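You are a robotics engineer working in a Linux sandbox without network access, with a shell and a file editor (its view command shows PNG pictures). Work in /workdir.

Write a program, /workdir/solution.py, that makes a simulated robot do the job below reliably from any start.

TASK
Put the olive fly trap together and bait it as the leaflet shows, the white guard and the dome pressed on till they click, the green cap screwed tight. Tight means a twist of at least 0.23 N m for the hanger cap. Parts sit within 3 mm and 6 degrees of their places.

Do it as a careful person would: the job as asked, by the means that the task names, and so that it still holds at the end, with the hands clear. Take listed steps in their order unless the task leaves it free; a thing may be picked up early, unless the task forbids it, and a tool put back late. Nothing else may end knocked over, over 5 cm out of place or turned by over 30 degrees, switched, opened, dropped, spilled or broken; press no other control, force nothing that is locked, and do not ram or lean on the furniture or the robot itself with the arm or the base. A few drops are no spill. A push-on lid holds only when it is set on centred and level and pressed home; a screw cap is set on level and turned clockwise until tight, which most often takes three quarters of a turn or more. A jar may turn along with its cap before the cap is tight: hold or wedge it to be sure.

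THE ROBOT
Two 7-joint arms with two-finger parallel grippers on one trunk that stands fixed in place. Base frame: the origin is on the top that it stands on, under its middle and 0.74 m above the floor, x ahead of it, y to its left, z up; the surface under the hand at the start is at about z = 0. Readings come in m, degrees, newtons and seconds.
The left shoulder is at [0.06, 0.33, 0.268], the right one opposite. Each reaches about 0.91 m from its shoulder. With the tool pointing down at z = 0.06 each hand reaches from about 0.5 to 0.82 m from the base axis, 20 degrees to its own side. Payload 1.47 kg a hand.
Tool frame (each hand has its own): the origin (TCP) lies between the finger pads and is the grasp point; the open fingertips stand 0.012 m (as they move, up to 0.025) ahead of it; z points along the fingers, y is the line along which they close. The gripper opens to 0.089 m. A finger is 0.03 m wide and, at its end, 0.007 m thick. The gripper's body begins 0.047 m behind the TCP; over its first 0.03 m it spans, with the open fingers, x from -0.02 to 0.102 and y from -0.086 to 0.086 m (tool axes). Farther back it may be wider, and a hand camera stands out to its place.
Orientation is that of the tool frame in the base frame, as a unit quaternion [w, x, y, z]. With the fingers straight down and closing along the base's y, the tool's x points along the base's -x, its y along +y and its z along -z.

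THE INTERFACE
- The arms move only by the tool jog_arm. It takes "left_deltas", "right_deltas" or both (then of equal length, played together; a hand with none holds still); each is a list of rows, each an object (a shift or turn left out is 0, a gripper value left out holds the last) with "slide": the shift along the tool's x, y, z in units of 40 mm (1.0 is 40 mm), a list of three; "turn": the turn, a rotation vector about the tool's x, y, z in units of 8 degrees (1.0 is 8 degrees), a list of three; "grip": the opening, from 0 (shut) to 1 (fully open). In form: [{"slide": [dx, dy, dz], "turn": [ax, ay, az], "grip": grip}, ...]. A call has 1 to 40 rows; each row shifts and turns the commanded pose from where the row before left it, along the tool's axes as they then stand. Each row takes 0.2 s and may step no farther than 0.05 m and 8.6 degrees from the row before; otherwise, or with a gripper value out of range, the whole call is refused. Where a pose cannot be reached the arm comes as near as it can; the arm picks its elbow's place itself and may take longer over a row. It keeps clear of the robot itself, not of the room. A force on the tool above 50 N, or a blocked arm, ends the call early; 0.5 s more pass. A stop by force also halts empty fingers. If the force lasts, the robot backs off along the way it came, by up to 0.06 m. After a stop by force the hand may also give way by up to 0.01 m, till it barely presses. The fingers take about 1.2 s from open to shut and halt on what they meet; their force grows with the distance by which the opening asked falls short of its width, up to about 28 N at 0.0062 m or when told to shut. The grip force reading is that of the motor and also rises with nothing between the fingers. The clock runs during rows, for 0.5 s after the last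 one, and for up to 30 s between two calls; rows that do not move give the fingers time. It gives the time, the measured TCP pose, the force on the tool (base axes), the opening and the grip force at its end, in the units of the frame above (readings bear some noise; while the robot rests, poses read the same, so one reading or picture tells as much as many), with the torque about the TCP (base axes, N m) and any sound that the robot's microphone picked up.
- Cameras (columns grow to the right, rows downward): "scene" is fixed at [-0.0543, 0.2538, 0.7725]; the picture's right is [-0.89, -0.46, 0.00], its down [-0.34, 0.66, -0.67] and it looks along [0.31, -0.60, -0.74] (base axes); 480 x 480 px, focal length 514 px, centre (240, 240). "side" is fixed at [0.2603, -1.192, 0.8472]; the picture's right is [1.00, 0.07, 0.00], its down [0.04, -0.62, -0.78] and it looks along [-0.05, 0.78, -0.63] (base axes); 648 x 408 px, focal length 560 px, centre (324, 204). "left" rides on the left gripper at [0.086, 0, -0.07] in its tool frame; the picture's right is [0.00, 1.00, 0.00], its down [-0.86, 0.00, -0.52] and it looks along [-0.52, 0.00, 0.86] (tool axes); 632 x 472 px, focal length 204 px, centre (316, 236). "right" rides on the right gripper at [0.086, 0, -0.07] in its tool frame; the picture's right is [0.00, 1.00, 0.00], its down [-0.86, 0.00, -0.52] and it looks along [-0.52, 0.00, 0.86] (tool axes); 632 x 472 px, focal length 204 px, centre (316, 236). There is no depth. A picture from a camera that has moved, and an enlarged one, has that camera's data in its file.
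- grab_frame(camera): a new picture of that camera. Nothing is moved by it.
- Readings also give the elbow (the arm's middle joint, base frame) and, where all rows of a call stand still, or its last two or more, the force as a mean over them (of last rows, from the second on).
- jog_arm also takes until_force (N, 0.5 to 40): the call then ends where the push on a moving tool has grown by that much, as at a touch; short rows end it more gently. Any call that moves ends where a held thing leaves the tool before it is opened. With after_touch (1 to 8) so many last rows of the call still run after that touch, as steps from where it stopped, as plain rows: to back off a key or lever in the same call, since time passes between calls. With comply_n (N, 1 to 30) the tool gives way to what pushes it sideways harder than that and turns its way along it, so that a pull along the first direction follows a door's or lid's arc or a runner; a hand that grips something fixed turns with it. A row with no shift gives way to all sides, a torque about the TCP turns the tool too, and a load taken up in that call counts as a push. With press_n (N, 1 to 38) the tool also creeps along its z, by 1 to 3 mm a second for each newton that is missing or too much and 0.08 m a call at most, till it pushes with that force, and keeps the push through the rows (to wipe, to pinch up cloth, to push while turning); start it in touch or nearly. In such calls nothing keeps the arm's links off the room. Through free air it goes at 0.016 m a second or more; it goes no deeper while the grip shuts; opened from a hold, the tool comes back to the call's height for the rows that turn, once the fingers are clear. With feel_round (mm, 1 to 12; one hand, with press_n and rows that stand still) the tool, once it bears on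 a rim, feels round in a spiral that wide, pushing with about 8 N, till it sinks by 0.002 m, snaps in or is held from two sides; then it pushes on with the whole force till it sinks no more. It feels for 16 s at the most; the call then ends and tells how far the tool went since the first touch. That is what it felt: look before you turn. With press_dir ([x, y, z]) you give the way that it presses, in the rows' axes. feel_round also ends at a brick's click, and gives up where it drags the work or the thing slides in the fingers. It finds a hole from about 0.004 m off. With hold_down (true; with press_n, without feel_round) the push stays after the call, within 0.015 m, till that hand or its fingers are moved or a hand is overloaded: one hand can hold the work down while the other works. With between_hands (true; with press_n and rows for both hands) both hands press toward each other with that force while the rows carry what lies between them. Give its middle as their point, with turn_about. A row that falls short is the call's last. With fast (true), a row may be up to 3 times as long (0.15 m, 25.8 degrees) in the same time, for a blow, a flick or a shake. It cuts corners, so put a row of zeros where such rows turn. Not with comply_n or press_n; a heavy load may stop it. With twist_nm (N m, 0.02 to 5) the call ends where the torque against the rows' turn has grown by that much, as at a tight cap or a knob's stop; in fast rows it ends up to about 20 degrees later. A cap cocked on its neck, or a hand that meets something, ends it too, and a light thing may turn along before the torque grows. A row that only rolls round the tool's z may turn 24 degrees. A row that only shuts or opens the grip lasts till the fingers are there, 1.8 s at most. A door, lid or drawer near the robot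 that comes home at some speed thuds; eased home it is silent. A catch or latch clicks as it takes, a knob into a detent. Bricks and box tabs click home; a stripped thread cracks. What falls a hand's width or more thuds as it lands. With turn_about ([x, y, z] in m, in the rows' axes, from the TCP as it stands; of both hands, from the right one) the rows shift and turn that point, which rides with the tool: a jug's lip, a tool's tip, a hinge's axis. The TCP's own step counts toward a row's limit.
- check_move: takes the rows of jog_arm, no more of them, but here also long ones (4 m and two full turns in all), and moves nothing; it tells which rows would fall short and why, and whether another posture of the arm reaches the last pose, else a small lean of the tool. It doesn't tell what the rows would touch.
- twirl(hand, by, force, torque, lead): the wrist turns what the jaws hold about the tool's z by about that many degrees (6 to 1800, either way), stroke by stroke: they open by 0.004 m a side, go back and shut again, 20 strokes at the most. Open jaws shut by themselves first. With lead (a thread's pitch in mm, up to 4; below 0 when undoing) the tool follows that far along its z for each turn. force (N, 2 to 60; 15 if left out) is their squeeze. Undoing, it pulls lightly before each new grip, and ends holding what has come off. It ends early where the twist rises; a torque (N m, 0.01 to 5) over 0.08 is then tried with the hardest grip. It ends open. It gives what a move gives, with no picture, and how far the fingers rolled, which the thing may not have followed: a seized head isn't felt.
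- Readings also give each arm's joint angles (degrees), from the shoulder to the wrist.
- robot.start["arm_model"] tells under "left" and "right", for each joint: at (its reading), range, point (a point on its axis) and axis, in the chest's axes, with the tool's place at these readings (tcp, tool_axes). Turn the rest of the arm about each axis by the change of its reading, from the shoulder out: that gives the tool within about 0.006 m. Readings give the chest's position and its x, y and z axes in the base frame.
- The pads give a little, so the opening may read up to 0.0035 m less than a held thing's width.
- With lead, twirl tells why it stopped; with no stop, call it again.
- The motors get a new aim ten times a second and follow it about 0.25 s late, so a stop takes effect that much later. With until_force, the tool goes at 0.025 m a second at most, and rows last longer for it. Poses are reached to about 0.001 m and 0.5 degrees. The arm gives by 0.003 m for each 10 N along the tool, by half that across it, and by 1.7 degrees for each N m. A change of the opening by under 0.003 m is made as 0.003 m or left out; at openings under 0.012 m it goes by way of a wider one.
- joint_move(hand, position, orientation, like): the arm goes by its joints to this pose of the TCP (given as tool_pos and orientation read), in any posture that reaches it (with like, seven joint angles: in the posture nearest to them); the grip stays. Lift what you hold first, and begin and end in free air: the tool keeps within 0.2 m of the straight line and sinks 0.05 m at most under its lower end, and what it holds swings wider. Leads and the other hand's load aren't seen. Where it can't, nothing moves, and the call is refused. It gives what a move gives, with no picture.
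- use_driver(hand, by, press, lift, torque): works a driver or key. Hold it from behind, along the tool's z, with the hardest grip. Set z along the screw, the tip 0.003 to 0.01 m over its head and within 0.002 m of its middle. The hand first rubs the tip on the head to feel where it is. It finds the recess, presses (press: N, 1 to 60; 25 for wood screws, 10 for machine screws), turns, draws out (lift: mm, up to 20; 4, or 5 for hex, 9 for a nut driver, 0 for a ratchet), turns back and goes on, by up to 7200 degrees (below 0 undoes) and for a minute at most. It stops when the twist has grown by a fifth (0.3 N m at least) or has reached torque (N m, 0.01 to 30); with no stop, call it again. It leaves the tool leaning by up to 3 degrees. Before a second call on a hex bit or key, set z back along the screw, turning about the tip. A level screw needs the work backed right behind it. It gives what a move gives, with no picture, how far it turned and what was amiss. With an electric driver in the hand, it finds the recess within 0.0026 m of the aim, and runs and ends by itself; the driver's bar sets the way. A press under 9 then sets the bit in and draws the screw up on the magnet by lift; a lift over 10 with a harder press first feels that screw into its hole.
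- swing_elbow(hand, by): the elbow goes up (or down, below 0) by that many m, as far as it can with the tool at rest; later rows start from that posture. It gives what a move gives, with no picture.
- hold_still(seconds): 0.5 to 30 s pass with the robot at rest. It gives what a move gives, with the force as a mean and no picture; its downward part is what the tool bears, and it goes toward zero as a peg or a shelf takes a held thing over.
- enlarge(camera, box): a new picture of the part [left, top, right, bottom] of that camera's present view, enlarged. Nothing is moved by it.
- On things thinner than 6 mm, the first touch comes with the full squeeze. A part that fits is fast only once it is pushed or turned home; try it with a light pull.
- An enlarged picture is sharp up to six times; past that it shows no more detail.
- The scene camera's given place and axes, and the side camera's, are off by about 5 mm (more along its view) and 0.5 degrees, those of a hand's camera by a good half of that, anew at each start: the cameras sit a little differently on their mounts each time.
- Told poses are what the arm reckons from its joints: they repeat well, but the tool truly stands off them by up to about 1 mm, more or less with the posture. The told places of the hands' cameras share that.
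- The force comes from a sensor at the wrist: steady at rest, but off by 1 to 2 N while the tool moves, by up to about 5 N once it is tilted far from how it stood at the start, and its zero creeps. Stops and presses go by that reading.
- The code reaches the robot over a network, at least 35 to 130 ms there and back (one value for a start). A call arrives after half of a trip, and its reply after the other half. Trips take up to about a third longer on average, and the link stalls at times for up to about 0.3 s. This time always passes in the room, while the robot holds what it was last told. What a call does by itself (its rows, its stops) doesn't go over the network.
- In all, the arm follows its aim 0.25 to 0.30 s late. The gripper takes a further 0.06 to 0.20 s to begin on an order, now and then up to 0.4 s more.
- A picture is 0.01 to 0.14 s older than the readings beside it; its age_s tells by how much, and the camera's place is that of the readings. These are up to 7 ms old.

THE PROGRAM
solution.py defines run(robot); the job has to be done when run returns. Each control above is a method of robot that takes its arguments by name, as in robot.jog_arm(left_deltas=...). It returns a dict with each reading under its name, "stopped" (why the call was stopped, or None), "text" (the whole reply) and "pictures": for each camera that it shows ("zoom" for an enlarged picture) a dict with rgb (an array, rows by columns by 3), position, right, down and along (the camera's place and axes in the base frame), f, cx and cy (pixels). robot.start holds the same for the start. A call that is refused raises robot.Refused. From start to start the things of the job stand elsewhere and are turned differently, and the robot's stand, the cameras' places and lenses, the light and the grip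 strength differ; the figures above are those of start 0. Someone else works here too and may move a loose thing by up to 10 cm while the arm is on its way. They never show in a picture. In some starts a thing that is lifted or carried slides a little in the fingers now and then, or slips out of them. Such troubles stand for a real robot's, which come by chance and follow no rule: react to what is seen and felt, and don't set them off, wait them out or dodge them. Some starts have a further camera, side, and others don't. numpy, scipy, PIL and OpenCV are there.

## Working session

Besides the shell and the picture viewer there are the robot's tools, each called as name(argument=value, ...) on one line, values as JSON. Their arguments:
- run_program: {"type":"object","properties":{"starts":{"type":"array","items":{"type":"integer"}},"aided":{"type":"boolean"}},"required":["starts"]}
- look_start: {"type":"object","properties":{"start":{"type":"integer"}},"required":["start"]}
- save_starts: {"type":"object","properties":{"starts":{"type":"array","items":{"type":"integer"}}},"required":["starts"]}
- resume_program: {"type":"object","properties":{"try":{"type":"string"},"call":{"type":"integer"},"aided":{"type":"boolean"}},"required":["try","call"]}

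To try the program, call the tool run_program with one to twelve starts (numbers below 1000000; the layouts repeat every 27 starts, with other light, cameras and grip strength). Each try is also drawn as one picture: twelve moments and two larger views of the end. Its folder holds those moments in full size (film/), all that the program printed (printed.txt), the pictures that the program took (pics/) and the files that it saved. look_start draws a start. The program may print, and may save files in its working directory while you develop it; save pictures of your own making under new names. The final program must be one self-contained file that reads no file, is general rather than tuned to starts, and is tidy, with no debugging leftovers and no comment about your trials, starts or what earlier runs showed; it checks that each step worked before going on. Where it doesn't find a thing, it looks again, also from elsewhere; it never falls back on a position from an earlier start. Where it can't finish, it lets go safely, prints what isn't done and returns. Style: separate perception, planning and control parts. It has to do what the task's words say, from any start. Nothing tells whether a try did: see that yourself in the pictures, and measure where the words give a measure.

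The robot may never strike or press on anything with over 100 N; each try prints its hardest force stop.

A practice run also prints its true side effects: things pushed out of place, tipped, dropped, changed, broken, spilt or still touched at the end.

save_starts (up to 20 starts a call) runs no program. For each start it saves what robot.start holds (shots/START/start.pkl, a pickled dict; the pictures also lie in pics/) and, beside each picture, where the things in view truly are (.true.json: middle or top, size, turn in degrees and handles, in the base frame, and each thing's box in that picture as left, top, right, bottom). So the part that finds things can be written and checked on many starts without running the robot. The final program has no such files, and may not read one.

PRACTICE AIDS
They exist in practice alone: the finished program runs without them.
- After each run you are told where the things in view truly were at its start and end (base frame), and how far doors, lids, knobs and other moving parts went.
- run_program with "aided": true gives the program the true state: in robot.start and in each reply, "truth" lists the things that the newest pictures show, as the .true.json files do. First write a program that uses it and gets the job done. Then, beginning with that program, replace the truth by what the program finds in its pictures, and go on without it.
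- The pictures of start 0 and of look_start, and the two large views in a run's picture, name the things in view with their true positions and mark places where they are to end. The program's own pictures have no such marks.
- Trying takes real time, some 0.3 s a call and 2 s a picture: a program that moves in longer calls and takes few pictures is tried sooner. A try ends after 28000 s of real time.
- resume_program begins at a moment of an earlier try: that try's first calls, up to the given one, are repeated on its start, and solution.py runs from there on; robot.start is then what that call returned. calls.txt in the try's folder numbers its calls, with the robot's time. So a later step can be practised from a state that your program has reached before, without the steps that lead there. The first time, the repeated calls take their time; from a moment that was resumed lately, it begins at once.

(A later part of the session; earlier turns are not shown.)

```bash
cd /workdir && ls && wc -l src/* && cat mk.sh && cat src/a_geometry.py src/b_things.py
```

```text
__pycache__
dev
ev.sh
m2.py
mk.sh
mk_truth.sh
mkdrop.py
mont.py
p1.py
p2.py
p3.py
p4.py
p5.py
p6.py
p7.py
p8.py
pics
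q1.py
q2.py
q3.py
q4.py
q5.py
r1.py
r2.py
r3.py
r4.py
r5.py
r6.py
r7.py
r8.py
rect.py
runs
s1.py
s2.py
s3.py
s4.py
s5.py
s6.py
shots
show.sh
solution.py
src
src_025
src_028
src_029
src_old
start0
t1.py
t2.py
t3.py
t4.py
tru.py
u1.py
v
   226 src/a_geometry.py
   263 src/b_things.py
   551 src/c_perception.py
   459 src/d_planning.py
   145 src/e_control.py
   498 src/f_job.py
  2142 total
cat src/a_geometry.py src/b_things.py src/c_perception.py src/d_planning.py src/e_control.py src/f_job.py $1 > solution.py
python -m py_compile solution.py && (python -m pyflakes solution.py 2>/dev/null; true)
"""Puts the olive fly trap together: tablets, bee guard, dome, lure cage, scent lure, hanger cap.

Parts of this file: geometry (what the things and the robot look like), perception (where
things are), planning (how to get there), control (moving and feeling), and the job itself.
Lengths are in metres and angles in degrees unless a name says otherwise.
"""
from collections import namedtuple
from itertools import product

import cv2
import numpy as np
from scipy import ndimage
from scipy.spatial.transform import Rotation

# ======================================================================================
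# Geometry
# ======================================================================================

HANDS = ("left", "right")
UP = np.array([0.0, 0.0, 1.0])
FULL_OPENING, PALM_DEPTH = 0.089, 0.047
HAND_CAMERA = np.array([0.086, 0.0, -0.07])


class Setback(Exception):
    """Something did not go as planned; the step can be tried again."""


class Trouble(Exception):
    """A step cannot be done."""


def unit(v):
    v = np.asarray(v, float)
    return v / np.maximum(np.linalg.norm(v, axis=-1, keepdims=True), 1e-12)


def turn(axis, degrees):
    return Rotation.from_rotvec(unit(axis) * np.radians(degrees)).as_matrix()


def angle_between(a, b):
    return float(np.degrees(np.arccos(np.clip(unit(a) @ unit(b), -1.0, 1.0))))


def wrap(degrees, period=360.0):
    return (degrees + period / 2) % period - period / 2


def heading(v):
    return float(np.degrees(np.arctan2(v[1], v[0])))


def level_direction(degrees):
    return np.array([np.cos(np.radians(degrees)), np.sin(np.radians(degrees)), 0.0])


def tilted(bearing, tilt):
    """The direction that leans from straight up toward a bearing."""
    return np.cos(np.radians(tilt)) * UP + np.sin(np.radians(tilt)) * level_direction(bearing)


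def pose(position, axes):
    frame = np.eye(4)
    frame[:3, :3], frame[:3, 3] = axes, position
    return frame


def carry(frame, points):
    return np.asarray(points) @ frame[:3, :3].T + frame[:3, 3]


def shifted(frame, shift):
    return pose(frame[:3, 3] + shift, frame[:3, :3])


def tool_axes(yaw, lean=0.0):
    """Fingers down, the camera on the side opposite to `yaw`; a positive lean lowers the camera."""
    return turn(UP, yaw) @ np.diag([-1.0, 1.0, -1.0]) @ turn([0, 1, 0], -lean)


def attitude(tool):
    """The yaw and lean of a tool pose, as `tool_axes` takes them."""
    yaw = heading(tool[:3, 1]) - 90
    return yaw, float(np.degrees(np.arctan2(tool[:3, 2] @ level_direction(yaw), -tool[2, 2])))


def apart(a, b):
    """The level distance between two poses."""
    return float(np.linalg.norm(a[:2, 3] - b[:2, 3]))


def axes_along(axis, across=None):
    """Right-handed axes whose z is `axis`, with x as near to `across` as it can be."""
    z = unit(axis)
    across = np.eye(3)[np.argmin(np.abs(z))] if across is None else across
    x = unit(across - (across @ z) * z)
    return np.column_stack([x, np.cross(z, x), z])


def sphere_gap(centres, radii, spheres):
    """The least distance of a set of spheres, or of each of many sets, from other spheres (x, y, z, radius)."""
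    squares = (centres ** 2).sum(-1)[..., None] + (spheres[:, :3] ** 2).sum(-1) - 2 * centres @ spheres[:, :3].T
    return ((np.sqrt(np.abs(squares)) - spheres[:, 3]).min(-1) - radii).min(-1)


def fingertip_reach(opening):
    """How far the fingertips stand ahead of the TCP; they swing forward as they shut."""
    return float(np.sqrt(0.0547 ** 2 - (opening / 2 - 0.0095) ** 2) - 0.0297)


def gripper_spheres(opening):
    """The gripper as spheres (x, y, z, radius) in the tool frame."""
    tip, half = fingertip_reach(opening), opening / 2
    spheres = []
    for side in (-1, 1):
        spheres += [(x, side * (half + 0.0033), tip - z, 0.0035)
                    for x in (-0.0125, -0.004, 0.004, 0.0125) for z in (0.0035, 0.012, 0.022, 0.035)]
        spheres += [(x, side * (half + 0.008), tip - z, 0.005) for x in (-0.004, 0.004) for z in (0.014, 0.024, 0.034)]
        spheres += [(0, side * (half + 0.010), tip - 0.048, 0.014), (0, side * (half + 0.025), tip - 0.062, 0.013),
                    (0, side * (0.044 + 0.72 * half), -0.050 - 0.45 * half, 0.012)]
        spheres += [(0.005, side * 0.026, -0.075, 0.030), (0.005, side * 0.020, -0.108, 0.036)]
    spheres += [(0.005, 0, -0.075, 0.028), (0, 0, -0.145, 0.045), (-0.043, 0, -0.093, 0.021), (-0.043, 0, -0.115, 0.021),
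                (0.092, 0, -0.083, 0.021), (0.062, 0, -0.108, 0.014)]
    return np.array(spheres)


class Arm:
    """Kinematics of one arm, for many postures at once."""

    def __init__(self, model, chest):
        self.at = np.array(model["at"], float)
        self.low, self.high = np.array(model["range"], float).T
        self.points = carry(chest, model["point"])
        self.axes = unit(np.array(model["axis"]) @ chest[:3, :3].T)
        x, _, z = np.array(model["tool_axes"]) @ chest[:3, :3].T
        y = unit(np.cross(z, x))
        self.tool = pose(carry(chest, model["tcp"]), np.column_stack([np.cross(y, unit(z)), y, unit(z)]))
        self.shoulder = self.points[0]
        self.sense = float(np.sign(self.axes[0, 2]))
        self._skew = np.array([np.cross(np.eye(3), axis) for axis in self.axes])
        self._links, self._centres, self.radii = self._link_spheres()

    def _link_spheres(self):
        p, a = self.points, self.sense * self.axes
        forearm = unit(a[4] * np.sign(a[4] @ (p[4] - p[3])))
        tool_z = self.tool[:3, 2]
        table = [(0, p[0] - 0.09 * UP, 0.050), (0, p[0] - 0.03 * UP - 0.02 * a[1], 0.058), (0, p[0] - 0.015 * a[1], 0.058),
                 (1, p[0] + 0.06 * a[1], 0.058), (1, 0.7 * p[0] + 0.3 * p[2] + 0.05 * a[1], 0.055),
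                 (1, 0.45 * p[0] + 0.55 * p[2] + 0.01 * a[1], 0.052), (2, 0.2 * p[0] + 0.8 * p[2], 0.055),
                 (2, p[3] + 0.01 * a[3], 0.058), (3, p[3] - 0.06 * a[3], 0.055),
                 (3, p[4] - 0.27 * forearm - 0.04 * a[3], 0.060), (3, p[4] - 0.21 * forearm, 0.052),
                 (4, p[4] - 0.14 * forearm, 0.052), (4, p[4] - 0.07 * forearm, 0.065),
                 (4, p[4] + 0.04 * a[5], 0.052), (4, p[4] - 0.04 * a[5], 0.052),
                 (5, p[6] - 0.095 * tool_z, 0.050), (5, p[6] - 0.04 * tool_z, 0.046)]
        links, centres, radii = zip(*table)
        return np.array(links), np.array(centres), np.array(radii)

    def _chain(self, postures):
        angles = np.radians(np.atleast_2d(postures) - self.at)[..., None, None]
        turns = np.eye(3) + np.sin(angles) * self._skew + (1 - np.cos(angles)) * (self._skew @ self._skew)
        chain = np.tile(np.eye(4), turns.shape[:2] + (1, 1))
        chain[..., :3, :3] = turns
        chain[..., :3, 3] = self.points - np.einsum("njab,jb->nja", turns, self.points)
        for joint in range(1, 7):
            chain[:, joint] = chain[:, joint - 1] @ chain[:, joint]
        return chain

    def tool_poses(self, postures):
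        return self._chain(postures)[:, 6] @ self.tool

    def link_centres(self, postures):
        chain = self._chain(postures)[:, self._links]
        return np.einsum("nkab,kb->nka", chain[..., :3, :3], self._centres) + chain[..., :3, 3]

    def solve(self, goals, seeds, rounds=30):
        """Postures near the seeds that reach the goals, and whether each does. Joint 3 is kept still."""
        q = np.array(np.broadcast_to(seeds, (len(goals), 7)), float)
        weights = np.array([1, 1, 0.02, 1, 1, 1, 1.0])
        for _ in range(rounds + 1):
            chain = self._chain(q)
            tool = chain[:, 6] @ self.tool
            shift = goals[:, :3, 3] - tool[:, :3, 3]
            twist = Rotation.from_matrix(goals[:, :3, :3] @ tool[:, :3, :3].transpose(0, 2, 1)).as_rotvec()
            error = np.concatenate([shift, 0.2 * twist], axis=1)
            reached = np.linalg.norm(error, axis=1) < 3e-4
            if reached.all():
                break
            axes = np.einsum("njab,jb->nja", chain[..., :3, :3], self.axes)
            points = np.einsum("njab,jb->nja", chain[..., :3, :3], self.points) + chain[..., :3, 3]
            slopes = np.concatenate([np.cross(axes, tool[:, None, :3, 3] - points), 0.2 * axes], axis=2) * weights[:, None]
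            normal = slopes.transpose(0, 2, 1) @ slopes + 1e-4 * np.eye(6)
            step = np.degrees(weights * (slopes @ np.linalg.solve(normal, error[..., None]))[..., 0])
            q += step * np.minimum(1.0, 25.0 / np.maximum(np.abs(step).max(axis=1, keepdims=True), 1e-9))
        return q, reached

    def upright_postures(self, goals):
        """Postures with the elbow on top that reach the goals, and whether each does."""
        wrists = goals[:, :3, 3] - 0.25 * goals[:, :3, 2] - self.shoulder
        seeds = np.tile([0.0, -30.0, 0.0, 125.0, 0.0, 85.0, 0.0], (len(goals), 1))
        seeds[:, 0] = self.sense * np.degrees(np.arctan2(wrists[:, 1], wrists[:, 0]))
        offset = self.tool_poses(seeds)[:, :3, :3].transpose(0, 2, 1) @ goals[:, :3, :3]
        roll = np.degrees(np.arctan2(offset[:, 1, 0] - offset[:, 0, 1], offset[:, 0, 0] + offset[:, 1, 1]))
        seeds[:, 6] = roll * np.sign(self.axes[6] @ self.tool[:3, 2])
        q, reached = self.solve(goals, seeds, rounds=40)
        q[:, [0, 4, 6]] = wrap(q[:, [0, 4, 6]])
        return q, reached

    def slack(self, postures):
        """The least distance of each joint from the ends of its range."""
        return np.minimum(postures - self.low, self.high - postures)




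def mast_spheres():
    spheres = [(0, 0, z, 0.053) for z in (0.0, 0.03, 0.06)]
    spheres += [(x, y, 0.1, 0.02) for x in np.arange(-0.1, 0.07, 0.02) for y in (-0.02, 0.02)]
    spheres += [(-0.005 - 0.26 * (z - 0.11), 0, z, 0.025) for z in np.arange(0.12, 0.66, 0.03)]
    return np.array(spheres)


def column_spheres(arms):
    """The columns on which the arms stand."""
    return np.array([(*arm.shoulder[:2], z, radius) for arm in arms.values()
                     for z, radius in ((-0.01, 0.066), (0.04, 0.05), (0.08, 0.05), (0.12, 0.05), (0.16, 0.05))])


class Shape:
    """A round part. All sizes are given in mm; heights count from its lower end.

    section: its outline (radius, height), from the axis below round to the axis above.
    hull: the same for keeping clear of it, where that differs.
    face: the same for the part of it that stands out in pictures while it stands, where that differs.
    grip: the radius at which it is taken from above, and the height of the fingertips then.
    waist: the radius and height at which it is taken to be moved on the table.
    hub: the radius of what stands out from its end.
    lying_tilts: how far it may lean when it has fallen over; the first is on its side.
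    rights_from: how far it may lean and still fall on its feet when it is let go.
    perches: how it may lie when it has fallen onto the base: how far from the middle, on what height, with what tilt outward.
    reversible: both its ends are alike.
    """

    def __init__(self, name, colour, section, grip, waist, hull=None, face=None, hub=0, lying_tilts=(90,),
                 rights_from=3, perches=(), reversible=False):
        self.name, self.colour, self.reversible = name, colour, reversible
        self.hub, self.lying_tilts, self.rights_from = hub / 1000, lying_tilts, rights_from
        self.perches = [(distance / 1000, floor / 1000, tilt) for distance, floor, tilt in perches]
        self.section = np.array(section) / 1000
        self.hull = np.array(hull or section) / 1000
        self.face = np.array(face) / 1000 if face else None
        self.grip_radius, self.grip_height = np.array(grip) / 1000
        self.waist_radius, self.waist_height = np.array(waist) / 1000
        self.radius, self.height = self.section.max(axis=0)
        self.top = self.hull[:, 1].max()
        self.middle = np.array([0.0, 0.0, self.height / 2])
        self.extent = float(np.linalg.norm(self.hull - self.middle[1:], axis=1).max())
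        around = np.radians(np.arange(0, 360, 22.5 if self.radius > 0.03 else 45))
        self.skin = np.array([(r * np.cos(a), r * np.sin(a), z) for r, z in self.hull[1:-1] for a in around])

    def distance(self, points, outline):
        """Signed distance of points, given in the part's own frame, from one of its outlines."""
        flat = np.stack([np.hypot(points[..., 0], points[..., 1]), points[..., 2]], axis=-1)[..., None, :]
        starts, spans = outline[:-1], np.diff(outline, axis=0)
        offsets = flat - starts
        share = np.clip((offsets * spans).sum(-1) / (spans ** 2).sum(-1), 0, 1)
        distance = np.linalg.norm(offsets - share[..., None] * spans, axis=-1).min(-1)
        level = (starts[:, 1] > flat[..., 1]) != (outline[1:, 1] > flat[..., 1])
        within = (offsets[..., 0] * spans[:, 1] - offsets[..., 1] * spans[:, 0]) * spans[:, 1] < 0
        return np.where((level & within).sum(-1) % 2 == 1, -distance, distance)

    def first_hit(self, eye, points, outline):
        """How far along the way from the eye to each point the part is met (1: at the point); infinite where it is not."""
        rays = points - eye
        slopes = rays[:, :2] / np.where(np.abs(rays[:, 2:]) < 1e-6, 1e-6, rays[:, 2:])
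        (radii, heights), (flares, rises) = outline[:-1].T, np.diff(outline, axis=0).T
        offsets = eye[:2] + (heights - eye[2])[:, None] * slopes[:, None]
        drifts = rises[:, None] * slopes[:, None]
        a, b, c = (drifts ** 2).sum(-1) - flares ** 2, (offsets * drifts).sum(-1) - radii * flares, (offsets ** 2).sum(-1) - radii ** 2
        with np.errstate(invalid="ignore", divide="ignore"):
            shares = (np.multiply.outer([-1, 1], np.sqrt(b * b - a * c)) - b) / a
            ways = (heights + shares * rises - eye[2]) / np.where(np.abs(rays[:, 2:]) < 1e-6, 1e-6, rays[:, 2:])
        return np.where((shares >= 0) & (shares <= 1) & (ways > 0), ways, np.inf).min(axis=(0, 2))

    def outline_shown(self, frame):
        if self.face is None or abs(frame[2, 2]) < 0.97:
            return self.hull
        return self.face if frame[2, 2] > 0 else self.face[::-1] * [1, -1] + [0, self.height]

    def silhouette(self, eye, outline):
        """Points on the part's silhouette as it is seen from `eye`, and the direction outward at each."""
        spacing = max(0.002, self.radius / 14)
        corners, points, tangents = outline[outline[:, 1] <= self.height], [], []
        for (r, z), (next_r, next_z) in zip(corners[1:], corners[2:]):
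            around = np.linspace(0, 2 * np.pi, int(2 * np.pi * r / spacing), endpoint=False)
            points.append(np.column_stack([r * np.cos(around), r * np.sin(around), np.full(len(around), z)]))
            tangents.append(np.cross(UP, points[-1]))
            grazing = (r + (next_r - r) / (next_z - z) * (eye[2] - z)) / max(np.hypot(*eye[:2]), 1e-6) if next_z != z else 2
            for bearing in heading(eye) + np.degrees(np.arccos(grazing)) * np.array([-1, 1]) if abs(grazing) < 1 else ():
                first, last = r * level_direction(bearing) + z * UP, next_r * level_direction(bearing) + next_z * UP
                points.append(np.linspace(first, last, int(np.linalg.norm(last - first) / spacing) + 2)[1:-1])
                tangents.append(np.tile(last - first, (len(points[-1]), 1)))
        points = np.vstack(points)
        normals = unit(np.cross(np.vstack(tangents), points - eye))
        ahead, behind = (np.isinf(self.first_hit(eye, points + side * normals, outline)) for side in (0.0002, -0.0002))
        return points[ahead != behind], np.where(ahead[:, None], normals, -normals)[ahead != behind]

    def resting(self, place, axis, across=None):
        """The frame of the part on the table with its middle over `place`."""
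        axis = unit(axis)
        lowest = (self.section[:, 1] * axis[2] - self.section[:, 0] * np.hypot(axis[0], axis[1])).min()
        origin = np.array([place[0], place[1], 0.0]) - self.height / 2 * axis
        return pose([origin[0], origin[1], -lowest], axes_along(axis, across))

    def turned_over(self, frame):
        return frame @ pose(self.height * UP, np.diag([1.0, -1.0, -1.0]))

    def settled(self, frame):
        """The frame in which the part comes to rest when it is let go on the table."""
        bearing, tilt = heading(frame[:3, 2]), angle_between(frame[:3, 2], UP)
        rest = min(self.lying_tilts, key=lambda rest: abs(rest - tilt), default=0) * (tilt > self.rights_from + 10)
        place = carry(frame, self.middle) - self.height / 2 * np.sin(np.radians(tilt)) * level_direction(bearing) * (rest == 0)
        return self.resting(place, tilted(bearing, rest), frame[:3, 0])


BASE = Shape("base", "yellow", [(0, 0), (60, 0), (63.6, 36), (60.6, 36), (56, 4), (24.5, 4), (16.5, 42), (0, 42)],
             grip=(17.5, 34), waist=(17.5, 38), lying_tilts=())
TABLET = Shape("tablet", "brown", [(0, 0), (9.7, 0), (10.3, 0.7), (10.3, 18.9), (9.5, 19.8), (0, 19.8)],
               grip=(10.5, 13), waist=(10.5, 13), rights_from=30, reversible=True)
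GUARD = Shape("bee guard", "white", [(0, 0), (21.1, 0), (21.1, 13.6), (0, 13.6)], grip=(21, 3), waist=(21, 7),
              face=[(0, 13), (21.1, 13), (21.1, 13.6), (0, 13.6)], rights_from=60,
              perches=[(29, 4, 78), (31, 4, 68), (33, 4, 58), (36, 4, 46), (34, 4, 90), (39, 4, 90), (44, 4, 90),
                       (42, 4, -52), (44, 4, -60), (46, 4, -70), (47, 4, -80), (38, 18, 30), (42, 18, -25)])
DOME = Shape("dome", "white", [(0, 0), (67.3, 0), (67.3, 8.5), (63.3, 11), (56.3, 61.4), (47.4, 74.3), (19.3, 89), (19.3, 107.5), (0, 107.5)],
             grip=(19.3, 91), waist=(19.3, 100), lying_tilts=(),
             perches=[(distance, 0, 30 - distance / 10) for distance in range(34, 150, 8)])
CAGE = Shape("lure cage", "green", [(0, 0), (13, 0), (13, 34), (18, 34), (18, 36.6), (13, 36.6), (13, 46.7), (0, 46.7)],
             grip=(13, 38.5), waist=(18, 35.5), lying_tilts=(81.6,), rights_from=12)
LURE = Shape("scent lure", "red", [(0, 0), (8.1, 0), (8.1, 50.8), (7.4, 51.7), (0, 51.7)], grip=(8, 34), waist=(8, 36), rights_from=7, reversible=True)
CAP = Shape("hanger cap", "green", [(0, 0), (25.1, 0), (25.1, 38), (21.5, 40.5), (0, 40.5)], grip=(25, 12), waist=(25, 24),
            hull=[(0, 0), (25.1, 0), (25.1, 38), (21.5, 40.5), (14, 40.6), (14, 58), (6, 65), (0, 65)],
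            hub=16, lying_tilts=(90, 130), rights_from=30)

RING_SEAT, RING_HEIGHT, BOWL_FLOOR = 0.041, 0.009, 0.004


class Thing:
    """A part and where it is believed to be. Its seat lies `across` from the middle of the base, at some height."""

    def __init__(self, shape, across=0.0, height=0.0):
        self.shape, self.seat = shape, pose([across, 0.0, height], np.eye(3))
        self.frame = self.last_place = None
        self.mounted = False

    @property
    def middle(self):
        return carry(self.frame, self.shape.middle)

    @property
    def tilt(self):
        return angle_between(self.frame[:3, 2], UP)

    def distance(self, points, within=0.05):
        """Distance of points from the thing: exact up to `within`, a lower bound beyond."""
        distance = np.linalg.norm(points - self.middle, axis=-1) - self.shape.extent
        near = distance < within
        local = (points[near] - self.frame[:3, 3]) @ self.frame[:3, :3]
        distance[near] = self.shape.distance(local, self.shape.hull)
        return distance


class World:
    """The parts, the leaflet and boxes that stand behind them, and the robot's own stand (as spheres)."""

    ACROSS = np.arange(-1.1, 1.1, 0.01)
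    LEAFLET_WIDTH, LEAFLET_HEIGHT, LEAFLET_DEPTH, LEAFLET_LEAN = 0.42, 0.28, 0.22, np.radians(24)
    BOX_WIDTH, BOX_HEIGHT = 0.36, 0.08

    def __init__(self, stand):
        self.stand = stand
        self.base = Thing(BASE)
        self.tablets = [Thing(TABLET, RING_SEAT, BOWL_FLOOR), Thing(TABLET, -RING_SEAT, BOWL_FLOOR)]
        self.guard, self.dome = Thing(GUARD, height=0.033), Thing(DOME, height=0.030)
        self.cage, self.lure, self.cap = Thing(CAGE, height=0.104), Thing(LURE, height=0.108), Thing(CAP, height=0.126)
        self.things = [self.base, self.dome, self.cap, self.cage, self.lure, self.guard, *self.tablets]
        self.leaflet_front = np.full(len(self.ACROSS), np.inf)
        self.box_front = np.full(len(self.ACROSS), np.inf)

    def known(self, skip=()):
        return [thing for thing in self.things if thing.frame is not None and thing not in skip]

    def trap(self):
        """The base and all that is mounted on it."""
        return [self.base] + [thing for thing in self.things if thing.mounted]

    def loose(self):
        return [thing for thing in self.things if not thing.mounted]

    def neighbours(self, thing):
        """The loose things that stand close to a thing, the nearest first."""
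        gaps = {other: other.distance(thing.middle[None], 0.2)[0] for other in self.known([thing]) if not other.mounted}
        return sorted((other for other in gaps if gaps[other] < thing.shape.extent + 0.07), key=gaps.get)

    def trap_top(self):
        return max([BASE.top] + [thing.seat[2, 3] + thing.shape.top for thing in self.trap()[1:]])

    def place(self, thing, frame):
        """Notes where a thing is, or that this is not known. What is mounted on the base goes with it."""
        thing.frame = frame
        for mounted in self.trap()[1:] if thing is self.base else ():
            mounted.frame = None if frame is None else frame @ mounted.seat

    def mount(self, thing):
        thing.mounted, thing.frame = True, self.base.frame @ thing.seat

    def lose(self, thing, last_place):
        self.place(thing, None)
        thing.last_place = last_place

    def figure(self, thing):
        """The parts by which a thing is known in a picture, as (shape, frame in the thing's frame)."""
        mounted = [part for part in self.trap()[1:] if thing is self.base and part.shape is not TABLET]
        return [(thing.shape, np.eye(4))] + [(part.shape, part.seat) for part in mounted]

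    def in_bowl(self, thing, place):
        """Whether a thing at this place would be inside the open base."""
        return (thing.shape.radius < 0.03 and self.base.frame is not None and not self.dome.mounted
                and np.hypot(*(place - self.base.frame[:3, 3])[:2]) < BASE.radius)

    def resting(self, thing, place, axis):
        return shifted(thing.shape.resting(place, axis), BOWL_FLOOR * UP * self.in_bowl(thing, place))

    def perches(self, thing):
        """The frames in which a loose part may be after it has fallen onto the trap; its own seat is one of them."""
        if thing.mounted or thing.last_place is None or thing.shape in (BASE, TABLET):
            return []
        centre = (self.base.last_place if self.base.frame is None else self.base.middle) * [1, 1, 0]
        return [shifted(thing.seat, centre + 0.002 * UP)] + [
            shifted(thing.shape.resting(centre + distance * level_direction(bearing), tilted(bearing, tilt)), floor * UP)
            for distance, floor, tilt in thing.shape.perches for bearing in range(0, 360, 6)]

    def is_perched(self, thing, frame):
        """Whether a loose part in this frame would rest on the trap, where it may lie at any height and tilt."""
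        if thing.mounted or thing.shape in (BASE, TABLET):
            return False
        return frame[2, 3] > (0.001 if thing.shape is DOME else 0.07) or self.in_bowl(thing, carry(frame, thing.shape.middle))

    def lies_in_seat(self, thing):
        """Whether a loose part has dropped into its seat by itself."""
        if thing.frame is None or self.base.frame is None or not self.is_perched(thing, thing.frame):
            return False
        return np.linalg.norm((thing.frame - self.base.frame @ thing.seat)[:3, 3]) < 0.007 and thing.tilt < 8

    def has_room_for(self, thing, frame):
        """Whether a thing could be there, for all else that is known to be on the table."""
        middle, girth = carry(frame, thing.shape.middle)[None], min(thing.shape.radius, thing.shape.height / 2)
        others = self.known(self.trap() if thing is self.base else [thing])
        gaps = [self.backdrop_gap(middle, 0.0)[0], sphere_gap(middle, 0.0, self.stand), *(other.distance(middle)[0] for other in others)]
        return min(gaps) > 0.5 * girth

    def handle(self, thing):
        """The part by which a thing is lifted, and how high that part's lower end is on the thing."""
        for part in (self.dome, self.guard) if thing is self.base else ():
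            if part.mounted:
                return part.shape, part.seat[2, 3]
        return thing.shape, 0.0

    @property
    def midline(self):
        """The y of the leaflet's middle, which is about that of the table."""
        stands = self.ACROSS[np.isfinite(self.leaflet_front)]
        return stands.mean() if len(stands) else 0.0

    def backdrop_gap(self, points, sideways=0.02):
        """Distance of points from the wall, the leaflet and the boxes, these taken as `sideways` wider than they are."""
        column = np.clip(np.round((points[..., 1] - self.ACROSS[0]) / 0.01).astype(int), 0, len(self.ACROSS) - 1)
        leaflet, boxes = (ndimage.minimum_filter1d(front, 1 + 2 * round(sideways / 0.01))[column] - points[..., 0]
                          for front in (self.leaflet_front, self.box_front))
        z = points[..., 2]
        leaflet = leaflet * np.cos(self.LEAFLET_LEAN) + z * np.sin(self.LEAFLET_LEAN)
        wall = min(self.leaflet_front.min(), 0.52) + self.LEAFLET_DEPTH - points[..., 0]
        return np.min([np.maximum(leaflet, z - self.LEAFLET_HEIGHT), np.maximum(boxes, z - self.BOX_HEIGHT), wall], axis=0)

    def gap(self, points, skip=(), within=0.05):
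        """Distance of points from all that stands on the table."""
        gap = self.backdrop_gap(points)
        for thing in self.known(skip):
            gap = np.minimum(gap, thing.distance(points, within))
        return gap
```

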